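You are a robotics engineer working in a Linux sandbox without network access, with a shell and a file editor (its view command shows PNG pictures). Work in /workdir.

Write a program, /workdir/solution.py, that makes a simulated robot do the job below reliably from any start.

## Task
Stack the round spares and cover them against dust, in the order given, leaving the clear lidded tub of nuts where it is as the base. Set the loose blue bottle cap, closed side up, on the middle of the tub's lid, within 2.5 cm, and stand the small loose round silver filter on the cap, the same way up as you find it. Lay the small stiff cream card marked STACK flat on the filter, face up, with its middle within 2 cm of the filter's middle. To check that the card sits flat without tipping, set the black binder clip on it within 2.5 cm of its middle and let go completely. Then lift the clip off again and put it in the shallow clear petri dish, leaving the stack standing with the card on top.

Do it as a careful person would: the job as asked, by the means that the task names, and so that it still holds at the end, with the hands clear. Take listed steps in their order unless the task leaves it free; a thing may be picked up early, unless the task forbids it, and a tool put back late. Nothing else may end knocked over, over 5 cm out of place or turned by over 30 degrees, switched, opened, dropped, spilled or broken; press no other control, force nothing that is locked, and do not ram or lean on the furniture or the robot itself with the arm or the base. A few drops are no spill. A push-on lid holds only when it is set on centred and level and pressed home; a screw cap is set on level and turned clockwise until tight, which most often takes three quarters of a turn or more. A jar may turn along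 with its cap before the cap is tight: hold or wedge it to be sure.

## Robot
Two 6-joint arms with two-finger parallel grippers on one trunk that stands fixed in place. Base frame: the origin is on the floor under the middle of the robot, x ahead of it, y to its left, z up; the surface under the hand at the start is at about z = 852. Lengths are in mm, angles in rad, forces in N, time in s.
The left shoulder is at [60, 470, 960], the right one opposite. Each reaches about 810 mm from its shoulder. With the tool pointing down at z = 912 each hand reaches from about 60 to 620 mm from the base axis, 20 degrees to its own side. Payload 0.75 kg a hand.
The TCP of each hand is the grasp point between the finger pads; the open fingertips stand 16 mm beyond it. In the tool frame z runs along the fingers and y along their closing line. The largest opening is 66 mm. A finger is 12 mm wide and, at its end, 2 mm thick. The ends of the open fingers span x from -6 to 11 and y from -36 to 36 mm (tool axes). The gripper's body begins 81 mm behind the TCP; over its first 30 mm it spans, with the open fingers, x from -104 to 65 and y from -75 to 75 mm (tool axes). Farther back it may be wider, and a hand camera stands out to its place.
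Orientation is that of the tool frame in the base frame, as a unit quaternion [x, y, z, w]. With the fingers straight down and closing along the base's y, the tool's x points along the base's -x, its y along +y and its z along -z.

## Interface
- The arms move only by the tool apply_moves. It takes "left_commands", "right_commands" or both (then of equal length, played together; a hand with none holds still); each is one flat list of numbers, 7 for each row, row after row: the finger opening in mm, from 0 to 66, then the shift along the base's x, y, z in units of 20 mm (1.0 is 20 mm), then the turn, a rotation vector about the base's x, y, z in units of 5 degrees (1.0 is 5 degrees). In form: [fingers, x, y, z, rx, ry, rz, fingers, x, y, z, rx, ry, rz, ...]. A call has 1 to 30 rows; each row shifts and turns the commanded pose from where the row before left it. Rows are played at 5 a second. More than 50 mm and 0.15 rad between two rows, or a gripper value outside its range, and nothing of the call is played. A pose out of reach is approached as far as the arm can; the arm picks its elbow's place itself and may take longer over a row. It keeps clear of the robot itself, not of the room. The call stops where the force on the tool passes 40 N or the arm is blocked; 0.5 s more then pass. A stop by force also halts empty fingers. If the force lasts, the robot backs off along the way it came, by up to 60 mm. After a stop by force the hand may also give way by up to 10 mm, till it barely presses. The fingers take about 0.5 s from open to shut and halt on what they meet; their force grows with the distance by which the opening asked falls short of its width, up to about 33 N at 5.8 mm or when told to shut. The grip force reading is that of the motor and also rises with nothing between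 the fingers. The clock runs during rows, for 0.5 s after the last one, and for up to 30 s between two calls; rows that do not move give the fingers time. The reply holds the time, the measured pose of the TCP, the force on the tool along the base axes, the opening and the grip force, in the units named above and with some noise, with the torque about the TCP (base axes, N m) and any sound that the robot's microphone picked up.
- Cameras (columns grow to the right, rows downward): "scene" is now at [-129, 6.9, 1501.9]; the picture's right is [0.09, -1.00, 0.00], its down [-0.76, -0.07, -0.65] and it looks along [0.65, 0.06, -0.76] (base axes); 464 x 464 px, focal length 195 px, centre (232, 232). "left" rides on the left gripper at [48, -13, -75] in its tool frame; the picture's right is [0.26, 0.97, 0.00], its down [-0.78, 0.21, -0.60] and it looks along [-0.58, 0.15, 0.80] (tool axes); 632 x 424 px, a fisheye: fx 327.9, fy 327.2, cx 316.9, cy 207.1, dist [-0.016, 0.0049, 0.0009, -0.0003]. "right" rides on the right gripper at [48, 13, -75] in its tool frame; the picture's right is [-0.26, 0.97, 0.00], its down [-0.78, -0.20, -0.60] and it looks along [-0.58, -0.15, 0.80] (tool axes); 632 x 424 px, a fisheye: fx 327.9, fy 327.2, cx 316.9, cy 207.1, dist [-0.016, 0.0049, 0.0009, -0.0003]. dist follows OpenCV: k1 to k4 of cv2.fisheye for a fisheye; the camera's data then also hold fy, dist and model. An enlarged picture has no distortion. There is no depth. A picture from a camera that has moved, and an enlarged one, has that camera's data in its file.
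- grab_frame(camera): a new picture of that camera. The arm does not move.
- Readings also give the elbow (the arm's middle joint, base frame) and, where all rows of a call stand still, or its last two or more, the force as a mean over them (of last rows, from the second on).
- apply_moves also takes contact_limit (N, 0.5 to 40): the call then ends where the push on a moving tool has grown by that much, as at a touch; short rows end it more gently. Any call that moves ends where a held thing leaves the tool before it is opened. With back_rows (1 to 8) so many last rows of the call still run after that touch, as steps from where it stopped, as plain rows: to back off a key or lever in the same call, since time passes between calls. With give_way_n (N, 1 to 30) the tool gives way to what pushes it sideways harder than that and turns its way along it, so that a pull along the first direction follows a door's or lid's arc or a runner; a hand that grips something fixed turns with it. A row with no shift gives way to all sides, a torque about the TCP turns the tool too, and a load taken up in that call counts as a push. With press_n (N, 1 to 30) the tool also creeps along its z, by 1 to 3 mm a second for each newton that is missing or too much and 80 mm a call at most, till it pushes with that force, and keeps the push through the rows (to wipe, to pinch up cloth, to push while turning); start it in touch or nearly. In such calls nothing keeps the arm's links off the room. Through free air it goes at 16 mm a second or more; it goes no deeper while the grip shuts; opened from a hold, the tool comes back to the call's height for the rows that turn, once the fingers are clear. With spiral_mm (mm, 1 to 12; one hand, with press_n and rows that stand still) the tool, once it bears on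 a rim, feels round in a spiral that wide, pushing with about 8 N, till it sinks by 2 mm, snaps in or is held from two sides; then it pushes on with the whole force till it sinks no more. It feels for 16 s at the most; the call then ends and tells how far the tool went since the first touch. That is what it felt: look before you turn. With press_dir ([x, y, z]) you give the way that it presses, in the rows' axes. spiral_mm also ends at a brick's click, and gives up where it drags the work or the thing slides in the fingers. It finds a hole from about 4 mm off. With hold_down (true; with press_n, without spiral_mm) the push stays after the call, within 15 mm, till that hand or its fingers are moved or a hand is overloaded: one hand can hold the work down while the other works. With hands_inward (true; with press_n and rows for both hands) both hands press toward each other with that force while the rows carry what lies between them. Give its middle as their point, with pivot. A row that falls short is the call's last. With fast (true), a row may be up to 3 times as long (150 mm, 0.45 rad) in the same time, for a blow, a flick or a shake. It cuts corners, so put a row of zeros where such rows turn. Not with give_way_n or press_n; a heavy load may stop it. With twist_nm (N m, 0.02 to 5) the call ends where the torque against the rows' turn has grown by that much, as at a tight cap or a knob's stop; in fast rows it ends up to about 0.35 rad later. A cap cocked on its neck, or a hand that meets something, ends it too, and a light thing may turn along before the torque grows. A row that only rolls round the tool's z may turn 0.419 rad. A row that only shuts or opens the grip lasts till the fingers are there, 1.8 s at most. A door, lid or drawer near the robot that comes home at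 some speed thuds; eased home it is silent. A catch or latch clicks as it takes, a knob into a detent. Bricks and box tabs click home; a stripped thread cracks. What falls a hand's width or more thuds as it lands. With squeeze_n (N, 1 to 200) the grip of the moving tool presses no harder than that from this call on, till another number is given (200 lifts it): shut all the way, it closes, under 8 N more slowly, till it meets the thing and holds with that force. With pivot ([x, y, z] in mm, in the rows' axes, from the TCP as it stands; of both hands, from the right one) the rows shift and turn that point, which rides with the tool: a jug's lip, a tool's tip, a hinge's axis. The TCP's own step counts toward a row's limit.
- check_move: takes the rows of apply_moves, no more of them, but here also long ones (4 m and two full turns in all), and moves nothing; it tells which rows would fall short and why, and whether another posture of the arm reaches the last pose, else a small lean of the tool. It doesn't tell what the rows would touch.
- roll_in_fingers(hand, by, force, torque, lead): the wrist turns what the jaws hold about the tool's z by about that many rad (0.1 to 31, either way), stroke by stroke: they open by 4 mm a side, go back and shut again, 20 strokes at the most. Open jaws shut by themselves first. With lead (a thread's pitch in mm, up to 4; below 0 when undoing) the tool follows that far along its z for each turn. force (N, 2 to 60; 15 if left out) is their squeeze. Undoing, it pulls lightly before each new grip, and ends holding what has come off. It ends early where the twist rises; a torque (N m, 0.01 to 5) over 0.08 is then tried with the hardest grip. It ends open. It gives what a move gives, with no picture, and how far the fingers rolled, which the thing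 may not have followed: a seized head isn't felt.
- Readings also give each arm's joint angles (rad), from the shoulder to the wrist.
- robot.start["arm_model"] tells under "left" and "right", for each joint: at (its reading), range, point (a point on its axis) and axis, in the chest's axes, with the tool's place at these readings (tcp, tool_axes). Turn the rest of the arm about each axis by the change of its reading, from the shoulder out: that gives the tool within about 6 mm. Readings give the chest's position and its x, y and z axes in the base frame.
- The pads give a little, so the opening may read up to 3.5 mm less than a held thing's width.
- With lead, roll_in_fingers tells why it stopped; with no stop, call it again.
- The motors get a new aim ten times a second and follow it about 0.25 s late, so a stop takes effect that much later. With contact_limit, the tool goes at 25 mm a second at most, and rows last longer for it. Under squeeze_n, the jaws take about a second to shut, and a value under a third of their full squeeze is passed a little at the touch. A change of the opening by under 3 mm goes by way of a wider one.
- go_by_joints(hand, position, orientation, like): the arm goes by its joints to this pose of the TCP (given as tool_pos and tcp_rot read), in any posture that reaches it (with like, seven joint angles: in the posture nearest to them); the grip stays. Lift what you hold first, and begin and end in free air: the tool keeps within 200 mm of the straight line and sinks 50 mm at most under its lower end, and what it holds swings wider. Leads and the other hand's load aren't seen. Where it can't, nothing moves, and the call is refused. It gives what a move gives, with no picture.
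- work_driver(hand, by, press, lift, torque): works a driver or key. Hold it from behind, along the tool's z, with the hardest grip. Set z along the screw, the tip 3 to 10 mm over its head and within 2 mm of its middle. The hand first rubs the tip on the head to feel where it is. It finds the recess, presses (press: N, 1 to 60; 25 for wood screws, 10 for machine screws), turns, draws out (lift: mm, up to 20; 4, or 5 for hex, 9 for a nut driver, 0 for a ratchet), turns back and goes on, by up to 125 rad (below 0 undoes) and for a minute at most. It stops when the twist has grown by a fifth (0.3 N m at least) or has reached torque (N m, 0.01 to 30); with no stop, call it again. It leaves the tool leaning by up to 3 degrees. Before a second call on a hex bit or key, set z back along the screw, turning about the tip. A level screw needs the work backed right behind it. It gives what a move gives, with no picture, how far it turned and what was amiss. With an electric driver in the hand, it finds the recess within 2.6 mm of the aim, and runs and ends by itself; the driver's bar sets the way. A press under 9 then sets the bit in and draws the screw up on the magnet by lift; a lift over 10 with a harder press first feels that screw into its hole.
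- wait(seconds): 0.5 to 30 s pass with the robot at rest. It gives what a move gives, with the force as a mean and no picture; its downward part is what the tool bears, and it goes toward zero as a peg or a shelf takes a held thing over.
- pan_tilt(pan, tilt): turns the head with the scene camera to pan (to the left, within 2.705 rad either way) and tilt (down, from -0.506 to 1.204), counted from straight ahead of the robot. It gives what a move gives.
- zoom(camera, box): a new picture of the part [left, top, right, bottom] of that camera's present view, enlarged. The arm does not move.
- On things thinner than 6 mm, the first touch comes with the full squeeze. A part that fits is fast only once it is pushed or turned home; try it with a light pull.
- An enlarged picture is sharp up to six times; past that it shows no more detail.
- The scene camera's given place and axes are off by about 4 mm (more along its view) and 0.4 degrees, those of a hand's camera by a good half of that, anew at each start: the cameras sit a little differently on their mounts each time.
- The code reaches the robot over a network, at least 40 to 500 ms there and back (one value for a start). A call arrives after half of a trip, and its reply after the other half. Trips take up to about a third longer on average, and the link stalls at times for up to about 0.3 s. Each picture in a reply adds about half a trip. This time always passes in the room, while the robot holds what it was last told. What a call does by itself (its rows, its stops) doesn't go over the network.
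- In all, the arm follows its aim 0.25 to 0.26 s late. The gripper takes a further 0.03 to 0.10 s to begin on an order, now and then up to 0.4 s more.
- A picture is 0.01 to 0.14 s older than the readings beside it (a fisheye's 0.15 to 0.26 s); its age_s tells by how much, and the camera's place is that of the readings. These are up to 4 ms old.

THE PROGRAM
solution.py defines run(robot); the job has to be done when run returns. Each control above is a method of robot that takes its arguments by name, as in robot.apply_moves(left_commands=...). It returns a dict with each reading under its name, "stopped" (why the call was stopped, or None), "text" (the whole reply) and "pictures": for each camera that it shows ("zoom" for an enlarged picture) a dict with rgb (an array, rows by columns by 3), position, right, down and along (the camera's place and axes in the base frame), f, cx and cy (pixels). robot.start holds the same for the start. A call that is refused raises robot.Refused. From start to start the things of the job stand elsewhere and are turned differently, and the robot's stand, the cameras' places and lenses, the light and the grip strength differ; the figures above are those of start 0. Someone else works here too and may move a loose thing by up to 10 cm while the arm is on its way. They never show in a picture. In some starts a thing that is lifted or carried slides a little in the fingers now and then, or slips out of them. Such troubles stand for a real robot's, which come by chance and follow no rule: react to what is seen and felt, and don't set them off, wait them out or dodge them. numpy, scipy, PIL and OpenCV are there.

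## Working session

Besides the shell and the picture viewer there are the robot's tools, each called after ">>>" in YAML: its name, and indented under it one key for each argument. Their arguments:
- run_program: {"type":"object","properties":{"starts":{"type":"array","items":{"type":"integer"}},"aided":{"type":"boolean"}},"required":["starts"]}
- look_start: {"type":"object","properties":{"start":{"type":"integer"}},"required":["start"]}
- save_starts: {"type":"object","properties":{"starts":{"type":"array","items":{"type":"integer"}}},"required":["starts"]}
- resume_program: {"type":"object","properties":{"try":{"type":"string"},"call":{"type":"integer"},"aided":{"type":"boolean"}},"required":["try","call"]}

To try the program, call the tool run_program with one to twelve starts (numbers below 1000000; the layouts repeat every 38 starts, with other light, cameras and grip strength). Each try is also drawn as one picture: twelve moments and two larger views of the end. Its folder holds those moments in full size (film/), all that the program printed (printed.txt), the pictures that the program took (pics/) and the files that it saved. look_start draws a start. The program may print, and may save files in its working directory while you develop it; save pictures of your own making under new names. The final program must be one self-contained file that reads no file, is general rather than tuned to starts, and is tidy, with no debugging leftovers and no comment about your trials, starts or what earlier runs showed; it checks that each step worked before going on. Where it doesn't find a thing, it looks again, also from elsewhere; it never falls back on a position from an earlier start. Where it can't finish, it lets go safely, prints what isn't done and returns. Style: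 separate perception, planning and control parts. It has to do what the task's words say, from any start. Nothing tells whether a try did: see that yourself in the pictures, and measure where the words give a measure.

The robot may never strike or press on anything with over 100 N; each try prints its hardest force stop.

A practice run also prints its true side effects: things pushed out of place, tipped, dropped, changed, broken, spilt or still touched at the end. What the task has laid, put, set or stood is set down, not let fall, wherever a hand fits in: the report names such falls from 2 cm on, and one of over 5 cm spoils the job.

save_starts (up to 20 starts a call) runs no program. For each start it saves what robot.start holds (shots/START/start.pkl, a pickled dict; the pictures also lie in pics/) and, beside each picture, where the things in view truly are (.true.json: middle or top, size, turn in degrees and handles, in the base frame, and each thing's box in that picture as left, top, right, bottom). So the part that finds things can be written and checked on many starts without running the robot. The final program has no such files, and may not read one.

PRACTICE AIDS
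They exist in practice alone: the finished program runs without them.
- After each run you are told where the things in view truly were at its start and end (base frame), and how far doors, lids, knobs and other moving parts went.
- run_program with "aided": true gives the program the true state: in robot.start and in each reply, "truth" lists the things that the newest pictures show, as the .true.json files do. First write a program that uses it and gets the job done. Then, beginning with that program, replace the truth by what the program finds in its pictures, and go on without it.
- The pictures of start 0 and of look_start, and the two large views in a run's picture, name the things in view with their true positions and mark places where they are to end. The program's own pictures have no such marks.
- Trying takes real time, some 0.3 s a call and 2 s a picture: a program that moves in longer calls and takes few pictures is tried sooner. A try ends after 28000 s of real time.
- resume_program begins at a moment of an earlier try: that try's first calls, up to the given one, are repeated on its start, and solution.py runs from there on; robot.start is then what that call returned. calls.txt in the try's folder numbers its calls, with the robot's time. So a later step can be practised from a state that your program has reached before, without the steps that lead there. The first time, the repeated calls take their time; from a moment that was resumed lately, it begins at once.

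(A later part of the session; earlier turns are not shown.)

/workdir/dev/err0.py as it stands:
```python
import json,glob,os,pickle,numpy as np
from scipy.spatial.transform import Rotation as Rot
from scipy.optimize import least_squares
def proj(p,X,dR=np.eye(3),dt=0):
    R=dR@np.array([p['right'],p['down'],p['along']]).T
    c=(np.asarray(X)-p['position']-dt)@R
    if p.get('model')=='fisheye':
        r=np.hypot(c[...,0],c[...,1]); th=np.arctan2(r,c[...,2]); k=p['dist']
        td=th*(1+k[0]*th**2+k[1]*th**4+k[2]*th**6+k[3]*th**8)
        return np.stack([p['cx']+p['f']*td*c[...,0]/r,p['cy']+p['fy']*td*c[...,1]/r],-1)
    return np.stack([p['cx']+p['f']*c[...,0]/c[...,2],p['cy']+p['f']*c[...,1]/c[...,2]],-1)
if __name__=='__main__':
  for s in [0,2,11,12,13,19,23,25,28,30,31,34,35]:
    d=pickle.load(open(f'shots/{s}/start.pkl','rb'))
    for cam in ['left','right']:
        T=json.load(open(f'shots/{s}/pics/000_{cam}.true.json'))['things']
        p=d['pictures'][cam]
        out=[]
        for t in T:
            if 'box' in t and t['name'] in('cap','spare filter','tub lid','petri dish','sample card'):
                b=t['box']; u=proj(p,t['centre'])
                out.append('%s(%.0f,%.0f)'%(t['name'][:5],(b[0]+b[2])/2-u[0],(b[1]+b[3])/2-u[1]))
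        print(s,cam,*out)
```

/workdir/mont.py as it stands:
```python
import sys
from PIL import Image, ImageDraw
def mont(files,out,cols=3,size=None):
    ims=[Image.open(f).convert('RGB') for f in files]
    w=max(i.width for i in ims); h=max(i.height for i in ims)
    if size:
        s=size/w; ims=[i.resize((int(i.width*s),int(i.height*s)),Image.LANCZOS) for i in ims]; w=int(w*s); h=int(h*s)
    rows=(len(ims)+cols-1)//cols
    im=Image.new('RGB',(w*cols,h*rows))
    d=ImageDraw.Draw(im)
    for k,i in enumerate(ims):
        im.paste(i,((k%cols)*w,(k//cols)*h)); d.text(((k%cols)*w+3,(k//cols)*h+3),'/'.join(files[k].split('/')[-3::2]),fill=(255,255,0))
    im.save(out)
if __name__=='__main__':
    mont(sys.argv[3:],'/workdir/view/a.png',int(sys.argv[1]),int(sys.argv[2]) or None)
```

```bash
cd /workdir; cat > dev/err1.py <<'E'
import pickle,numpy as np,itertools,sys
sys.path.insert(0,'dev')
from err0 import proj
from scipy.spatial.transform import Rotation as Rot
log=pickle.load(open('runs/003_start0/log.pkl','rb'))
for r in log[:9]:
    if not r['pictures']: 
        print('nopic',[t['name'] for t in r['truth']],[t.get('box') for t in r['truth']]); continue
    p=r['pictures']['zoom']
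    print('--')
    for t in r['truth']:
        if 'size' in t and 'centre' in t:
            C=np.array(list(itertools.product([-.5,.5],repeat=3)))*t['size']
            X=Rot.from_euler('z',t['yaw'],degrees=True).apply(C)+t['centre']
            u=proj(p,X)
            print(t['name'],t.get('box'),np.r_[u.min(0),u.max(0)].round())
E
python3 dev/err1.py
```

```text
--
cap None [175. 149. 244. 212.]
tub lid None [214.  39. 412. 159.]
spare filter None [ 51. 236. 112. 288.]
sample card None [694. 284. 893. 376.]
binder clip None [512. 278. 559. 334.]
petri dish None [173. 368. 350. 523.]
box of nitrile gloves None [ 703.  263. 1070.  473.]
tub of tube nuts None [220.  47. 408. 271.]
mains connector None [560. 209. 588. 277.]
tube nut None [302. 206. 324. 230.]
tube nut None [327. 203. 352. 230.]
tube nut None [291. 189. 315. 213.]
tube nut None [334. 185. 359. 213.]
tube nut None [314. 177. 335. 202.]
--
cap None [-289.   91. -220.  154.]
tub lid None [-250.  -19.  -52.  101.]
spare filter None [-413.  178. -352.  230.]
sample card None [230. 226. 429. 318.]
binder clip None [ 48. 220.  95. 276.]
petri dish None [-291.  310. -114.  465.]
box of nitrile gloves None [239. 205. 606. 415.]
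tub of tube nuts None [-244.  -11.  -56.  213.]
mains connector None [ 96. 151. 124. 219.]
pen None [309. 164. 490. 193.]
--
cap None [-330.  497.  -99.  730.]
tub lid None [-1075.   559.  -297.  1097.]
spare filter None [139. 258. 362. 463.]
sample card None [-3874. -1026. -2420.  -198.]
binder clip None [-1548.  -193. -1345.    61.]
petri dish None [ -735. -1028.     6.  -225.]
box of nitrile gloves None [-5365. -1601. -2170.   -97.]
tub of tube nuts None [-1050.   195.  -294.  1064.]
mains connector None [-1684.    83. -1443.   326.]
pen None [-3230.   -36. -2339.   188.]
--
cap None [1469.  292. 1878.  567.]
tub lid None [1056.  614. 2139. 1088.]
spare filter None [2137. -229. 2616.   65.]
sample card None [-1070.   124.  -248.   572.]
binder clip None [215. 152. 382. 346.]
petri dish None [ 1023. -1324.  2045.  -367.]
box of nitrile gloves None [-1691.  -148.  -304.   732.]
tub of tube nuts None [ 813.  192. 2072. 1052.]
mains connector None [140. 397. 264. 643.]
pen None [-948.  679. -426.  820.]
--
cap None [1497.  261. 1717.  409.]
tub lid None [1275.  434. 1857.  690.]
spare filter None [1856.  -19. 2114.  139.]
sample card None [132. 171. 574. 412.]
binder clip None [823. 186. 912. 291.]
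petri dish None [1257. -608. 1807.  -93.]
box of nitrile gloves None [-203.   25.  544.  498.]
tub of tube nuts None [1144.  208. 1822.  670.]
mains connector None [783. 318. 849. 450.]
pen None [197. 470. 478. 545.]
--
cap None [436. 248. 569. 382.]
tub lid None [  5. 283. 455. 595.]
spare filter None [707. 110. 836. 228.]
sample card None [-1614.  -634.  -773.  -154.]
binder clip None [-269. -151. -151.   -5.]
petri dish None [ 201. -634.  630. -170.]
box of nitrile gloves None [-2476.  -966.  -628.   -96.]
tub of tube nuts None [ 19.  73. 456. 576.]
mains connector None [-347.    8. -208.  149.]
tube nut None [277. 188. 324. 233.]
tube nut None [216. 180. 274. 235.]
tube nut None [294. 224. 345. 277.]
tube nut None [204. 216. 260. 273.]
tube nut None [254. 243. 300. 297.]
--
cap None [ 352. 1121.  509. 1280.]
tub lid None [-157. 1164.  374. 1531.]
spare filter None [ 672.  958.  824. 1098.]
sample card None [-2068.    81. -1075.   646.]
binder clip None [-480.  650. -341.  823.]
petri dish None [ 75.  80. 582. 628.]
box of nitrile gloves None [-3086.  -312.  -905.   715.]
tub of tube nuts None [-140.  915.  376. 1509.]
mains connector None [-573.  838. -408. 1004.]
pen None [-1628.   757. -1020.   910.]
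nopic ['cap', 'tub lid', 'spare filter', 'sample card', 'binder clip', 'weighing dish', 'petri dish', 'box of nitrile gloves', 'clip jaw', 'tub of tube nuts', 'mains connector', 'result slip', 'tool drawer', 'pen'] [None, None, None, None, None, None, None, None, None, None, None, None, None, None]
nopic ['cap', 'tub lid', 'spare filter', 'sample card', 'binder clip', 'weighing dish', 'petri dish', 'box of nitrile gloves', 'clip jaw', 'tub of tube nuts', 'mains connector', 'result slip', 'tool drawer', 'pen'] [None, None, None, None, None, None, None, None, None, None, None, None, None, None]
```

```bash
cd /workdir; cat > dev/base.py <<'E'
import numpy as np, pickle, json
from scipy.spatial.transform import Rotation as Rot
SH={'left':np.array([60.,470,960]),'right':np.array([60.,-470,960])}
SG={'left':-1.,'right':1.}
UP=np.hypot(59.55,300.); OFF=np.arctan2(59.55,300.); FORE=300.; HAND=200.
LIM=np.array([[-3.054,3.054],[-1.815,1.221],[0.035,3.106],[-3.054,3.054],[-1.832,2.199],[-3.054,3.054]])
def Rz(a): c,s=np.cos(a),np.sin(a); return np.array([[c,-s,0],[s,c,0],[0,0,1.]])
def Ry(a): c,s=np.cos(a),np.sin(a); return np.array([[c,0,s],[0,1,0],[-s,0,c]])
def Rx(a): c,s=np.cos(a),np.sin(a); return np.array([[1,0,0],[0,c,-s],[0,s,c]])
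def fk(side,q,full=False):
    g=SG[side]
    R1=Rz(g*q[0]); R2=R1@Ry(q[1]); el=SH[side]+R2@np.array([59.55,0,300.])
    R3=R2@Ry(q[2]); wr=el+R3[:,2]*FORE
    R4=R3@Rz(g*q[3]); R5=R4@Ry(q[4]); R6=R5@Rz(g*q[5])
    p=wr+R6[:,2]*HAND
    if full:
        return p,R6,[SH[side],SH[side],el,el,wr,wr],[g*R1[:,2],R2[:,1],R3[:,1],g*R4[:,2],R5[:,1],g*R6[:,2]]
    return p,R6
def ik(side,p,R,near=None):
    g=SG[side]; w=p-R[:,2]*HAND-SH[side]
    h=np.arctan2(w[1],w[0]); r=np.hypot(w[0],w[1]); d=np.hypot(r,w[2])
    if d>UP+FORE-1e-6: return None
    a=np.arccos((UP**2+d*d-FORE**2)/(2*UP*d)); b=np.arccos((FORE**2+d*d-UP**2)/(2*FORE*d))
    e=np.arctan2(r,w[2]); q2=e-a-OFF; q3=e+b-q2
    M=(Rz(h)@Ry(q2+q3)).T@R
    sols=[]
    for s in(1,-1):
        q5=s*np.arccos(np.clip(M[2,2],-1,1)); q4=np.arctan2(s*M[1,2],s*M[0,2]); q6=np.arctan2(s*M[2,1],-s*M[2,0])
        q=np.array([g*h,q2,q3,g*q4,q5,g*q6])
        if np.all(q>LIM[:,0])&np.all(q<LIM[:,1]): sols.append(q)
    if not sols: return None
    if near is None: near=np.array([0,0,0,0,1,0])
    return min(sols,key=lambda q:np.abs(q-near)[3:].sum())
def tool(head,tilt,roll=0):
    "heading, tilt from straight down, roll about z (deg)"
    return Rz(np.radians(head))@Ry(np.pi-np.radians(tilt))@Rz(np.radians(roll))
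class Dev:
    def __init__(s,robot):
        s.r=robot; s.last=robot.start; s.log=[]; s.cmd={}; s.grip={}
        for a in SH:
            s.cmd[a]=s.pose(a); s.grip[a]=66.
    def pose(s,a): return np.array(s.last[a+'_tool_pos']),Rot.from_quat(s.last[a+'_tcp_rot']).as_matrix()
    def q(s,a): return np.delete(s.last[a+'_joint angles'],2)
    def rec(s,r,**k):
        if 't' in r: s.last=r
        e={x:y for x,y in s.last.items() if x not in('pictures','text','arm_model')}
        e['truth']=r.get('truth'); e['pictures']=r.get('pictures'); e['cmd']={a:(c[0].copy(),c[1].copy()) for a,c in s.cmd.items()}; e.update(k)
        s.log.append(e)
        if r.get('stopped'): print('STOPPED',r['stopped'])
        return r
    def rows(s,a,poses,**k):
        for i in range(0,len(poses),30):
            rows=[]; p,R=s.cmd[a]
            for pp,RR in poses[i:i+30]:
                rows+=[s.grip[a],*((pp-p)/20),*(Rot.from_matrix(RR@R.T).as_rotvec()/np.radians(5))]; p,R=pp,RR
            s.cmd[a]=(p,R)
            r=s.rec(s.r.apply_moves(**{a+'_commands':[float(x) for x in rows]},**k))
            if r['stopped']:
                s.cmd[a]=s.pose(a); break
        return r
    def line(s,a,p,R=None,step=30,astep=.1,hold=1,**k):
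        p0,R0=s.cmd[a]; p=np.array(p,float); R=R0 if R is None else R
        rv=Rot.from_matrix(R@R0.T).as_rotvec()
        n=max(1,int(np.ceil(max(np.linalg.norm(p-p0)/step,np.linalg.norm(rv)/astep))))
        P=[(p0+(p-p0)*t,Rot.from_rotvec(rv*t).as_matrix()@R0) for t in np.linspace(0,1,n+1)[1:]]
        return s.rows(a,P+[P[-1]]*hold,**k)
    def joint(s,a,p,R,**k):
        q0=ik(a,*s.cmd[a],s.q(a)); q1=ik(a,np.array(p,float),R,q0)
        if q1 is None: print('no ik',p); return None
        n=max(1,int(np.ceil(np.abs(q1-q0).max()/.1)))
        while 1:
            P=[fk(a,q0+(q1-q0)*t) for t in np.linspace(0,1,n+1)]
            if all(np.linalg.norm(P[i+1][0]-P[i][0])<45 and Rot.from_matrix(P[i+1][1]@P[i][1].T).magnitude()<.14 for i in range(n)): break
            n+=1
        return s.rows(a,P[1:]+[P[-1]],**k)
    def settle(s,a,p,R,n=2,**k):
        for i in range(n):
            pm,Rm=s.pose(a)
            s.line(a,s.cmd[a][0]+p-pm,R@Rm.T@s.cmd[a][1],**k)
    def fingers(s,a,w,n=3,**k):
        s.grip[a]=w; return s.rows(a,[s.cmd[a]]*n,**k)
    def grab(s,c,**k): return s.rec(s.r.grab_frame(camera=c),cam=c,**k)['pictures'][c]
    def zoom(s,c,box,**k): return s.rec(s.r.zoom(camera=c,box=[float(b) for b in box]),cam=c,box=box,**k)['pictures']['zoom']
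    def truth(s,n):
        for e in s.log[::-1]+[s.r.start]:
            for t in e.get('truth') or []:
                if t['name']==n: return t
    def save(s): pickle.dump(s.log,open('log.pkl','wb'))
def proj(p,X,dR=np.eye(3),dt=0):
    R=dR@np.array([p['right'],p['down'],p['along']]).T
    c=(np.asarray(X)-p['position']-dt)@R
    if p.get('model')=='fisheye':
        r=np.hypot(c[...,0],c[...,1]); th=np.arctan2(r,c[...,2]); k=p['dist']
        td=th*(1+k[0]*th**2+k[1]*th**4+k[2]*th**6+k[3]*th**8)
        return np.stack([p['cx']+p['f']*td*c[...,0]/r,p['cy']+p['fy']*td*c[...,1]/r],-1)
    return np.stack([p['cx']+p['f']*c[...,0]/c[...,2],p['cy']+p['f']*c[...,1]/c[...,2]],-1)
E
cat > dev/t1.py <<'E'
import sys; sys.path.insert(0,'dev')
from base import *
for s in [0,1,7]:
    d=pickle.load(open(f'shots/{s}/start.pkl','rb'))
    for a in SH:
        q=np.delete(d['arm_model'][a]['at'],2); p,R=fk(a,q)
        print(p.round(1),d[a+'_tool_pos'],Rot.from_matrix(R).as_quat().round(3),d[a+'_tcp_rot'],(ik(a,p,R)-q).round(4))
print(tool(0,0).round(2))
E
python3 dev/t1.py
cat > solution.py <<'E'
import sys; sys.path.insert(0,'/workdir/dev')
from base import *
def run(robot):
    D=Dev(robot)
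    D.joint('left',[300,420,1250],tool(-10,30))
    D.joint('right',[300,-420,1250],tool(10,30))
    D.rec(robot.pan_tilt(pan=0.05,tilt=0.8))
    sc=D.grab('scene')
    for x in(350,600):
        for y in(420,180,-60,-300):
            u=proj(sc,[x,y,852]); D.zoom('scene',[u[0]-40,u[1]-40,u[0]+40,u[1]+40],tag='map')
    rng=np.random.default_rng(0)
    poses=[([400,200,1100],-40,0,0),([400,200,1000],-40,0,0),([400,200,1000],-40,20,0),([400,200,1000],-40,40,0),([400,200,1000],0,0,0),([400,200,1000],-80,0,0),
      ([330,330,950],-30,0,0),([330,330,950],-30,30,0),([450,300,950],-30,30,0),([450,300,1050],-30,10,0),([520,250,1080],-30,30,0),([420,50,1050],-50,20,0),([420,50,950],-50,45,0),
      ([450,-20,950],-50,50,0),([450,-20,1050],-50,50,0),([400,50,1050],-70,50,0),([400,50,1050],-30,50,0),([400,50,1050],-30,60,40),([400,50,1050],-70,60,-40),([400,200,1100],-40,0,0),([400,200,1000],-40,0,0)]
    for p,h,t,r in poses:
        if D.joint('left',p,tool(h,t,r)) is None: continue
        D.grab('left',tag='cal')
        pm,Rm=D.pose('left'); print(p,h,t,r,(pm-p).round(1),np.degrees(Rot.from_matrix(Rm@tool(h,t,r).T).as_rotvec()).round(2),D.last['left_force'])
    # gripper shape
    D.joint('left',[330,60,1150],tool(-90,90,0))
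    sc=D.grab('scene'); 
    for roll in(0,90):
        D.joint('left',[330,60,1150],tool(-90,90,roll))
        u=proj(sc,[330,160,1150]); D.zoom('scene',[u[0]-55,u[1]-55,u[0]+55,u[1]+55],tag='hand')
    D.joint('left',[330,250,1200],tool(-40,40,0))
    D.rec(robot.pan_tilt(pan=0.8,tilt=0.6)); D.zoom('scene',[120,120,344,344])
    D.save()
E
```

```text
[ 307.2  176.8 1128.3] [307.4, 176.6, 1128.5] [ 0.     1.     0.004 -0.002] [0.0, 1.0, 0.004, -0.001] [ 0.  0. -0. -0.  0. -0.]
[ 277.   -85.4 1097.6] [277.0, -85.7, 1097.8] [-0.001  1.    -0.005 -0.003] [0.0, 1.0, -0.005, -0.003] [ 0.  0. -0. -0.  0.  0.]
[ 195.4  697.1 1196.2] [195.7, 697.2, 1196.3] [ 0.     1.    -0.002 -0.001] [0.0, 1.0, -0.002, 0.0] [-0.  0.  0. -0.  0. -0.]
[ 273.3  -95.8 1098. ] [273.2, -95.8, 1098.0] [ 0.001  1.    -0.004 -0.003] [0.002, 1.0, -0.004, -0.003] [ 0.  0. -0. -0.  0.  0.]
[ 290.3  598.5 1226.6] [290.5, 598.5, 1227.0] [ 0.135  0.991 -0.014  0.012] [0.135, 0.991, -0.015, 0.013] [ 0. -0.  0.  0. -0.  0.]
[ 265.7 -115.4 1098.2] [265.8, -115.5, 1098.6] [-0.001  1.    -0.005 -0.003] [-0.001, 1.0, -0.004, -0.003] [ 0.  0. -0. -0.  0.  0.]
[[-1.  0.  0.]
 [ 0.  1.  0.]
 [-0.  0. -1.]]
```

>>> run_program:
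  starts: [0,19]
  aided: true

```text
start 0: the program ran to its end; ended at 105 s after 65 calls; force stops 0; side effects: none; picture: runs/004_start0/film.png
truly, at the start (base frame, mm): cap middle [600.0, 250.0, 865.0], turned -90.0 degrees; tub lid middle [581.0, 148.0, 973.0], turned 81.0 degrees; spare filter middle [495.0, 333.0, 863.0], turned -175.0 degrees; sample card middle [420.0, -205.0, 918.0], turned -90.0 degrees; binder clip middle [483.0, -32.0, 858.0], turned 76.0 degrees; weighing dish top [333.0, 158.0, 856.0], turned -134.0 degrees; petri dish middle [333.0, 158.0, 859.0], turned -134.0 degrees; box of nitrile gloves middle [420.0, -270.0, 885.0], turned -90.0 degrees; clip jaw middle [483.0, -31.0, 864.0], turned to -0.0 degrees (shut 0.0, open 35.0); tub of tube nuts middle [581.0, 148.0, 911.0], turned 81.0 degrees; mains connector middle [554.0, -61.0, 860.0], turned 0.0 degrees; result slip middle [547.0, -290.0, 852.0], its own corners [[522.0, -210.0, 852.0], [522.0, -370.0, 852.0], [572.0, -370.0, 853.0], [572.0, -210.0, 852.0]], 100% lying open; tool drawer middle [443.0, 220.0, 719.0], slid to 0.0 (shut 0.0, open 360.0); pen middle [587.0, -300.0, 857.0], turned -90.0 degrees
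truly, at the end (base frame, mm): cap middle [600.0, 250.0, 865.0], turned -90.0 degrees; tub lid middle [581.0, 148.0, 973.0], turned 81.0 degrees; spare filter middle [495.0, 333.0, 863.0], turned -175.0 degrees; sample card middle [420.0, -205.0, 918.0], turned -90.0 degrees; binder clip middle [483.0, -32.0, 858.0], turned 76.0 degrees; weighing dish top [333.0, 158.0, 856.0], turned -134.0 degrees; petri dish middle [333.0, 158.0, 859.0], turned -134.0 degrees; left toolbox latch middle [582.0, -389.0, 991.0], turned to -0.0 degrees (shut 0.0, open 100.0); tub of tube nuts middle [581.0, 148.0, 911.0], turned 81.0 degrees; tube nut middle [564.0, 156.0, 862.0], turned 104.0 degrees; box of nitrile gloves middle [420.0, -270.0, 885.0], turned -90.0 degrees; tube nut middle [568.0, 134.0, 862.0], turned 127.0 degrees; tube nut middle [584.0, 167.0, 862.0], turned 81.0 degrees; tube nut middle [590.0, 131.0, 862.0], turned 150.0 degrees; tube nut middle [600.0, 151.0, 862.0], turned 173.0 degrees; right toolbox latch middle [592.0, -629.0, 991.0], turned to -0.0 degrees (shut 0.0, open 100.0)
truly, parts that move: clip jaw turns from 0 (shut) to 35 (open) degrees: -0 at the start, -0 to -0 on the way, -0 at the end; tool drawer slides from 0 (shut) to 360 (open) mm: 0 at the start, 0 to 0 on the way, 0 at the end; right lid latch turns from 0 (shut) to 90 (open) degrees: 90 at the start, 90 to 90 on the way, 90 at the end; right toolbox latch turns from 0 (shut) to 100 (open) degrees: -0 at the start, -0 to -0 on the way, -0 at the end; left toolbox latch turns from 0 (shut) to 100 (open) degrees: -0 at the start, -0 to -0 on the way, -0 at the end
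[400, 200, 1100] -40 0 0 [-1.   3.3  1.3] [-0.74  0.64  0.38] [-14.0, 12.2, -9.6]
[400, 200, 1000] -40 0 0 [-0.2  2.  -4.9] [-0.07  1.49  0.38] [11.1, -7.0, 4.8]
[400, 200, 1000] -40 20 0 [-1.5  0.8 -9.1] [ 0.7   2.11 -0.06] [13.3, -10.3, 1.9]
[400, 200, 1000] -40 40 0 [-1.6  0.8 -7.8] [ 0.23  1.8  -0.65] [10.9, -10.4, 1.1]
[400, 200, 1000] 0 0 0 [-2.4  3.2  2.5] [-0.8  -0.11  0.11] [-11.8, 10.6, -5.8]
[400, 200, 1000] -80 0 0 [-3.5  1.9  2.4] [-0.27  1.28  0.39] [-12.6, 8.5, -6.3]
[330, 330, 950] -30 0 0 [-2.4  0.5 -2.3] [-0.34  1.4  -0.27] [12.5, -8.0, 1.1]
[330, 330, 950] -30 30 0 [-2.5  0.1 -0.2] [-0.23  1.24 -0.65] [11.7, -7.0, 0.7]
[450, 300, 950] -30 30 0 [-6.1  1.8  2.2] [-0.52  0.6  -0.66] [-11.8, 2.7, -0.1]
[450, 300, 1050] -30 10 0 [-3.   3.   1.8] [-1.01  0.41 -0.12] [-12.5, 6.4, -6.0]
[520, 250, 1080] -30 30 0 [-4.   3.5 -0.1] [-0.28  0.76 -0.51] [-13.5, 6.0, -5.1]
[420, 50, 1050] -50 20 0 [-1.8  3.1 -1.1] [-0.51  0.67 -0.11] [-12.8, 17.0, -7.8]
[420, 50, 950] -50 45 0 [ -2.1   2.6 -18.6] [ 1.33  1.85 -0.56] [11.2, -14.3, -3.3]
[450, -20, 950] -50 50 0 [-2.6  3.8 -1.6] [-0.05  0.75 -0.48] [-9.2, 13.9, -0.2]
[450, -20, 1050] -50 50 0 [  0.9  -0.2 -29.3] [ 2.    2.34 -0.29] [1.7, -0.9, -7.1]
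[400, 50, 1050] -70 50 0 [  0.3  -2.8 -15.8] [ 0.83  2.12 -0.79] [11.8, -13.4, -0.1]
[400, 50, 1050] -30 50 0 [ -0.9   0.  -15.4] [ 1.17  1.44 -0.74] [2.3, -1.9, -5.2]
[400, 50, 1050] -30 60 40 [  1.5  -0.9 -16. ] [ 1.51  1.68 -0.38] [9.0, -15.5, -1.0]
[400, 50, 1050] -70 60 -40 [ -1.1  -2.2 -15.8] [ 1.05  1.28 -0.66] [10.1, -9.1, -1.8]
[400, 200, 1100] -40 0 0 [-1.7  0.4  1.3] [-0.81  0.78 -0.35] [-15.3, 12.3, -10.9]
[400, 200, 1000] -40 0 0 [-1.2  0.6 -6.4] [0.2  1.88 0.12] [11.1, -9.1, 3.5]

start 19: the program ran to its end; ended at 104 s after 65 calls; force stops 0; side effects: none; picture: runs/004_start19/film.png
truly, at the start (base frame, mm): cap middle [600.0, 250.0, 865.0], turned -90.0 degrees; tub lid middle [677.0, 127.0, 973.0], turned -168.0 degrees; spare filter middle [531.0, 305.0, 863.0], turned -85.0 degrees; sample card middle [420.0, -205.0, 918.0], turned -90.0 degrees; binder clip middle [476.0, -68.0, 858.0], turned -23.0 degrees; weighing dish top [447.0, 173.0, 856.0], turned 20.0 degrees; box of nitrile gloves middle [420.0, -270.0, 885.0], turned -90.0 degrees; petri dish middle [447.0, 173.0, 859.0], turned 20.0 degrees; clip jaw middle [476.0, -68.0, 864.0], turned to -0.0 degrees (shut 0.0, open 35.0); mains connector middle [554.0, -61.0, 860.0], turned 0.0 degrees; result slip middle [547.0, -290.0, 852.0], its own corners [[522.0, -210.0, 852.0], [522.0, -370.0, 852.0], [572.0, -370.0, 853.0], [572.0, -210.0, 852.0]], 100% lying open; left toolbox latch middle [582.0, -389.0, 991.0], turned to -0.0 degrees (shut 0.0, open 100.0); tool drawer middle [443.0, 220.0, 719.0], slid to 0.0 (shut 0.0, open 360.0); pen middle [587.0, -300.0, 857.0], turned -90.0 degrees; tub of tube nuts middle [677.0, 127.0, 911.0], turned -168.0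 degrees
truly, at the end (base frame, mm): cap middle [600.0, 250.0, 865.0], turned -90.0 degrees; tub lid middle [677.0, 127.0, 973.0], turned -168.0 degrees; spare filter middle [531.0, 305.0, 863.0], turned -85.0 degrees; sample card middle [420.0, -205.0, 918.0], turned -90.0 degrees; binder clip middle [476.0, -68.0, 858.0], turned -23.0 degrees; weighing dish top [447.0, 173.0, 856.0], turned 20.0 degrees; petri dish middle [447.0, 173.0, 859.0], turned 20.0 degrees; left toolbox latch middle [582.0, -389.0, 991.0], turned to -0.0 degrees (shut 0.0, open 100.0); box of nitrile gloves middle [420.0, -270.0, 885.0], turned -90.0 degrees; right toolbox latch middle [592.0, -629.0, 991.0], turned to -0.0 degrees (shut 0.0, open 100.0)
truly, parts that move: clip jaw turns from 0 (shut) to 35 (open) degrees: -0 at the start, -0 to -0 on the way, -0 at the end; left toolbox latch turns from 0 (shut) to 100 (open) degrees: -0 at the start, -0 to -0 on the way, -0 at the end; tool drawer slides from 0 (shut) to 360 (open) mm: 0 at the start, 0 to 0 on the way, 0 at the end; right lid latch turns from 0 (shut) to 90 (open) degrees: 90 at the start, 90 to 90 on the way, 90 at the end; right toolbox latch turns from 0 (shut) to 100 (open) degrees: -0 at the start, -0 to -0 on the way, -0 at the end; toolbox lid turns from 0 (shut) to 105 (open) degrees: -0 at the start, -0 to -0 on the way, -0 at the end
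[400, 200, 1100] -40 0 0 [0.4 3.6 1.4] [-0.53  0.56  0.48] [-14.2, 12.2, -10.8]
[400, 200, 1000] -40 0 0 [ 0.2  1.3 -1.6] [-0.26  0.95  0.38] [7.8, -5.8, 4.9]
[400, 200, 1000] -40 20 0 [-0.6  1.3 -8.9] [0.4  1.99 0.06] [12.3, -11.0, 1.7]
[400, 200, 1000] -40 40 0 [-1.7  1.  -7.2] [ 0.47  1.6  -0.76] [10.9, -10.0, 1.1]
[400, 200, 1000] 0 0 0 [-2.2  2.2  1.2] [-0.34 -0.11 -0.  ] [-12.5, 10.4, -5.1]
[400, 200, 1000] -80 0 0 [-2.7  2.   1.7] [-0.35  1.19  0.3 ] [-12.6, 9.6, -5.3]
[330, 330, 950] -30 0 0 [-1.7  1.6 -2.6] [-0.31  1.51 -0.27] [12.2, -6.1, 0.7]
[330, 330, 950] -30 30 0 [-2.4  0.7  0. ] [-0.21  1.35 -0.66] [11.1, -5.5, 1.3]
[450, 300, 950] -30 30 0 [-6.1  1.9  0.6] [-0.51  0.85 -0.43] [-11.3, 2.8, 0.1]
[450, 300, 1050] -30 10 0 [-2.8  1.9  1.2] [-0.73  0.58  0.03] [-12.8, 5.8, -7.5]
[520, 250, 1080] -30 30 0 [-4.1  2.8 -1.3] [-0.09  0.86 -0.22] [-13.6, 7.4, -6.2]
[420, 50, 1050] -50 20 0 [-1.4  1.2 -1.8] [-0.66  0.84 -0.3 ] [-13.9, 16.8, -9.1]
[420, 50, 950] -50 45 0 [ -1.5   1.8 -17.6] [ 1.37  1.88 -0.28] [12.9, -12.9, -3.1]
[450, -20, 950] -50 50 0 [-2.6  5.5 -3.5] [ 0.35  1.12 -0.38] [-8.8, 13.8, 1.2]
[450, -20, 1050] -50 50 0 [  1.    1.1 -29. ] [ 1.82  2.31 -0.22] [1.2, 0.0, -8.7]
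[400, 50, 1050] -70 50 0 [  1.   -1.9 -15.4] [ 0.83  1.93 -0.43] [12.2, -12.4, -1.2]
[400, 50, 1050] -30 50 0 [  0.3   2.2 -11.2] [ 0.7   0.83 -0.37] [0.4, 2.1, -1.9]
[400, 50, 1050] -30 60 40 [  1.5  -1.1 -15. ] [ 1.35  1.79 -0.5 ] [8.5, -15.0, 0.4]
[400, 50, 1050] -70 60 -40 [ -0.4  -2.6 -14.5] [ 0.42  1.51 -0.56] [12.4, -11.6, -0.4]
[400, 200, 1100] -40 0 0 [-2.5  0.1  2.4] [-0.64  0.6  -0.39] [-12.6, 9.4, -9.8]
[400, 200, 1000] -40 0 0 [-1.7 -0.1 -2. ] [-0.22  1.06  0.12] [8.2, -7.0, 5.6]
```

```bash
cd /workdir; ls runs runs/004_start0/pics | head -90; python3 mont.py 4 470 $(ls runs/004_start0/pics/*_zoom.png)
```

```text
runs:
003_start0
004_start0
004_start19

runs/004_start0/pics:
000_left.json
000_left.png
000_right.json
000_right.png
000_scene.json
000_scene.png
005_scene.json
005_scene.png
006_zoom.json
006_zoom.png
007_zoom.json
007_zoom.png
008_zoom.json
008_zoom.png
009_zoom.json
009_zoom.png
010_zoom.json
010_zoom.png
011_zoom.json
011_zoom.png
012_zoom.json
012_zoom.png
013_zoom.json
013_zoom.png
016_left.json
016_left.png
018_left.json
018_left.png
020_left.json
020_left.png
023_left.json
023_left.png
025_left.json
025_left.png
028_left.json
028_left.png
030_left.json
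030_left.png
033_left.json
033_left.png
035_left.json
035_left.png
038_left.json
038_left.png
040_left.json
040_left.png
042_left.json
042_left.png
045_left.json
045_left.png
048_left.json
048_left.png
050_left.json
050_left.png
053_left.json
053_left.png
056_left.json
056_left.png
058_left.json
058_left.png
061_left.json
061_left.png
063_left.json
063_left.png
066_left.json
066_left.png
069_scene.json
069_scene.png
071_zoom.json
071_zoom.png
075_zoom.json
075_zoom.png
080_zoom.json
080_zoom.png
```

View /workdir/view/a.png

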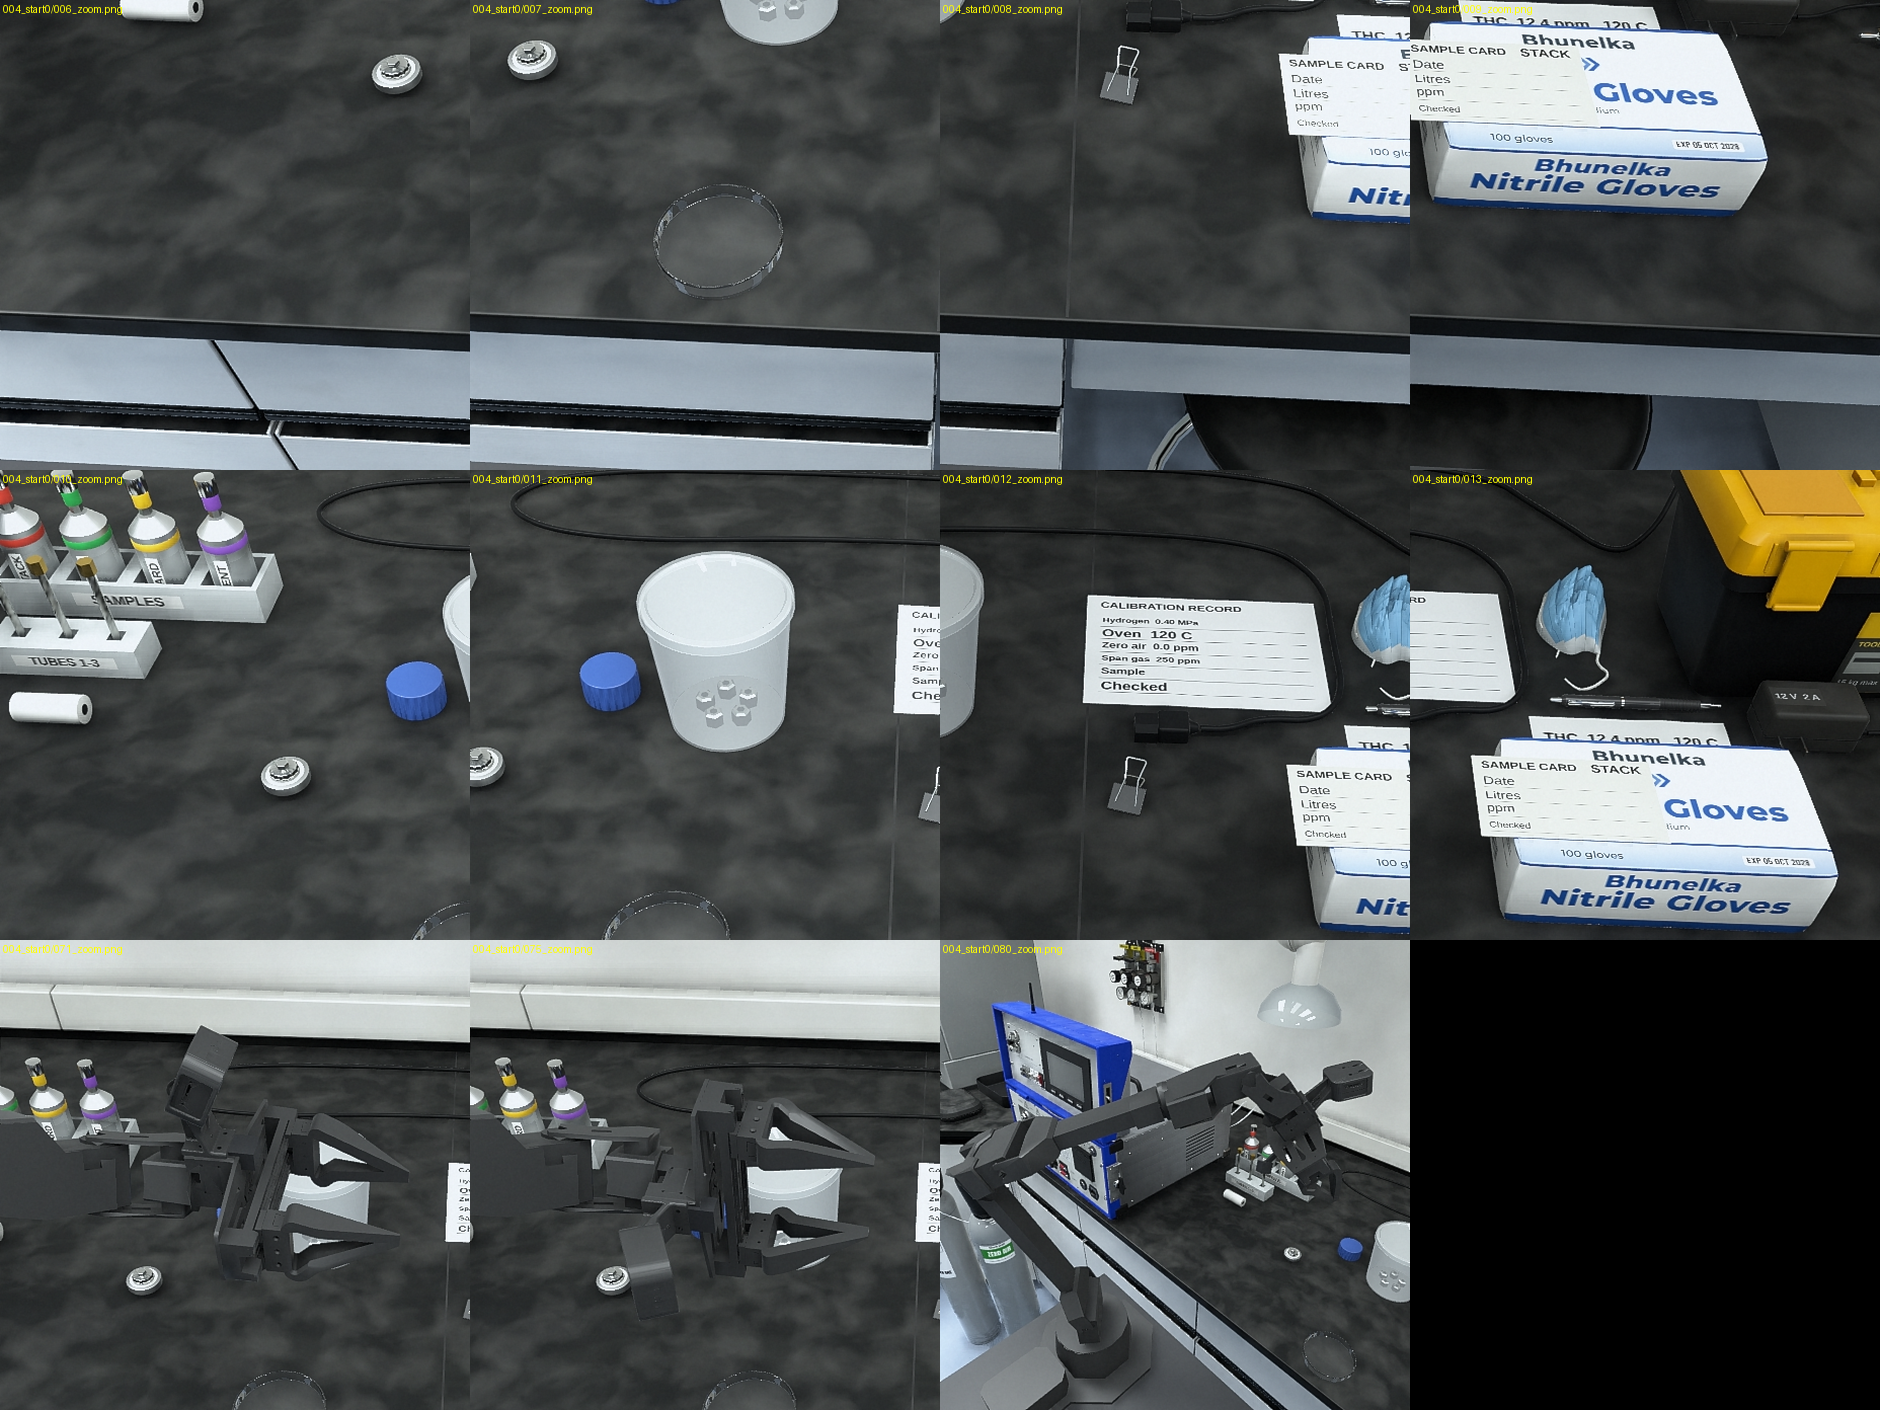

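```bash
cd /workdir; cat > dev/reg.py <<'E'
import sys; sys.path.insert(0,'/workdir/dev')
from base import *
import cv2
from scipy.optimize import least_squares
Z=852.
def rays(p,uv):
    uv=np.asarray(uv,float)
    x=(uv[...,0]-p['cx'])/p['f']; y=(uv[...,1]-p['cy'])/p.get('fy',p['f'])
    if p.get('model')=='fisheye':
        td=np.hypot(x,y)+1e-12; th=td.copy(); k=p['dist']
        for i in range(4): th=td/(1+k[0]*th**2+k[1]*th**4+k[2]*th**6+k[3]*th**8)
        c=np.stack([np.sin(th)*x/td,np.sin(th)*y/td,np.cos(th)],-1)
    else:
        c=np.stack([x,y,np.ones_like(x)],-1); c/=np.linalg.norm(c,axis=-1,keepdims=True)
    return c@np.array([p['right'],p['down'],p['along']])
def moved(p,rv,dt):
    R=Rot.from_rotvec(rv).as_matrix(); q=dict(p)
    for k in('right','down','along'): q[k]=R@p[k]
    q['position']=p['position']+dt
    return q
RES=2.; X0,Y0,NX,NY=200,-500,330,560
gx,gy=np.meshgrid(X0+RES*np.arange(NX),Y0+RES*np.arange(NY),indexing='ij')
G=np.stack([gx,gy,np.full_like(gx,Z)],-1)
def ortho(p,mask=None):
    u=proj(p,G).astype(np.float32)-0.5
    g=np.log(cv2.cvtColor(p['rgb'],cv2.COLOR_RGB2GRAY).astype(np.float32)+4)
    g=cv2.GaussianBlur(g,(0,0),0.8)
    m=np.ones(g.shape,np.float32) if mask is None else mask.astype(np.float32)
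    m[:3]=m[-3:]=0; m[:,:3]=m[:,-3:]=0
    ok=(cv2.remap(m,u[...,0],u[...,1],cv2.INTER_LINEAR)>.99)&(((G-p['position'])@p['along'])>0)
    return cv2.remap(g,u[...,0],u[...,1],cv2.INTER_LINEAR),ok
def band(g,ok):
    w=ok.astype(np.float32)
    f=lambda s: cv2.GaussianBlur(g*w,(0,0),s)/(cv2.GaussianBlur(w,(0,0),s)+1e-4)
    return np.clip(f(1.)-f(8),-.3,.3)*w
if __name__=='__main__':
    log=pickle.load(open(sys.argv[1]+'/log.pkl','rb'))
    A=np.zeros((NX,NY),np.float32); W=A.copy()
    for e in log:
        if e.get('tag')=='map':
            g,ok=ortho(e['pictures']['zoom']); b=band(g,ok); w=cv2.distanceTransform(ok.astype(np.uint8),cv2.DIST_L2,3)
            A+=b*w; W+=w
    M=A/(W+1e-6)
    ims=[M]
    for e in [e for e in log if e.get('tag')=='cal'][:15:3]:
        g,ok=ortho(e['pictures']['left']); ims.append(band(g,ok))
    im=np.vstack([np.hstack([i[::-1,::-1] for i in ims[:3]]),np.hstack([i[::-1,::-1] for i in ims[3:6]])])
    cv2.imwrite('view/a.png',np.clip(128+im*500,0,255).astype(np.uint8))
E
python3 dev/reg.py runs/004_start0
```

```text
(no output)
```

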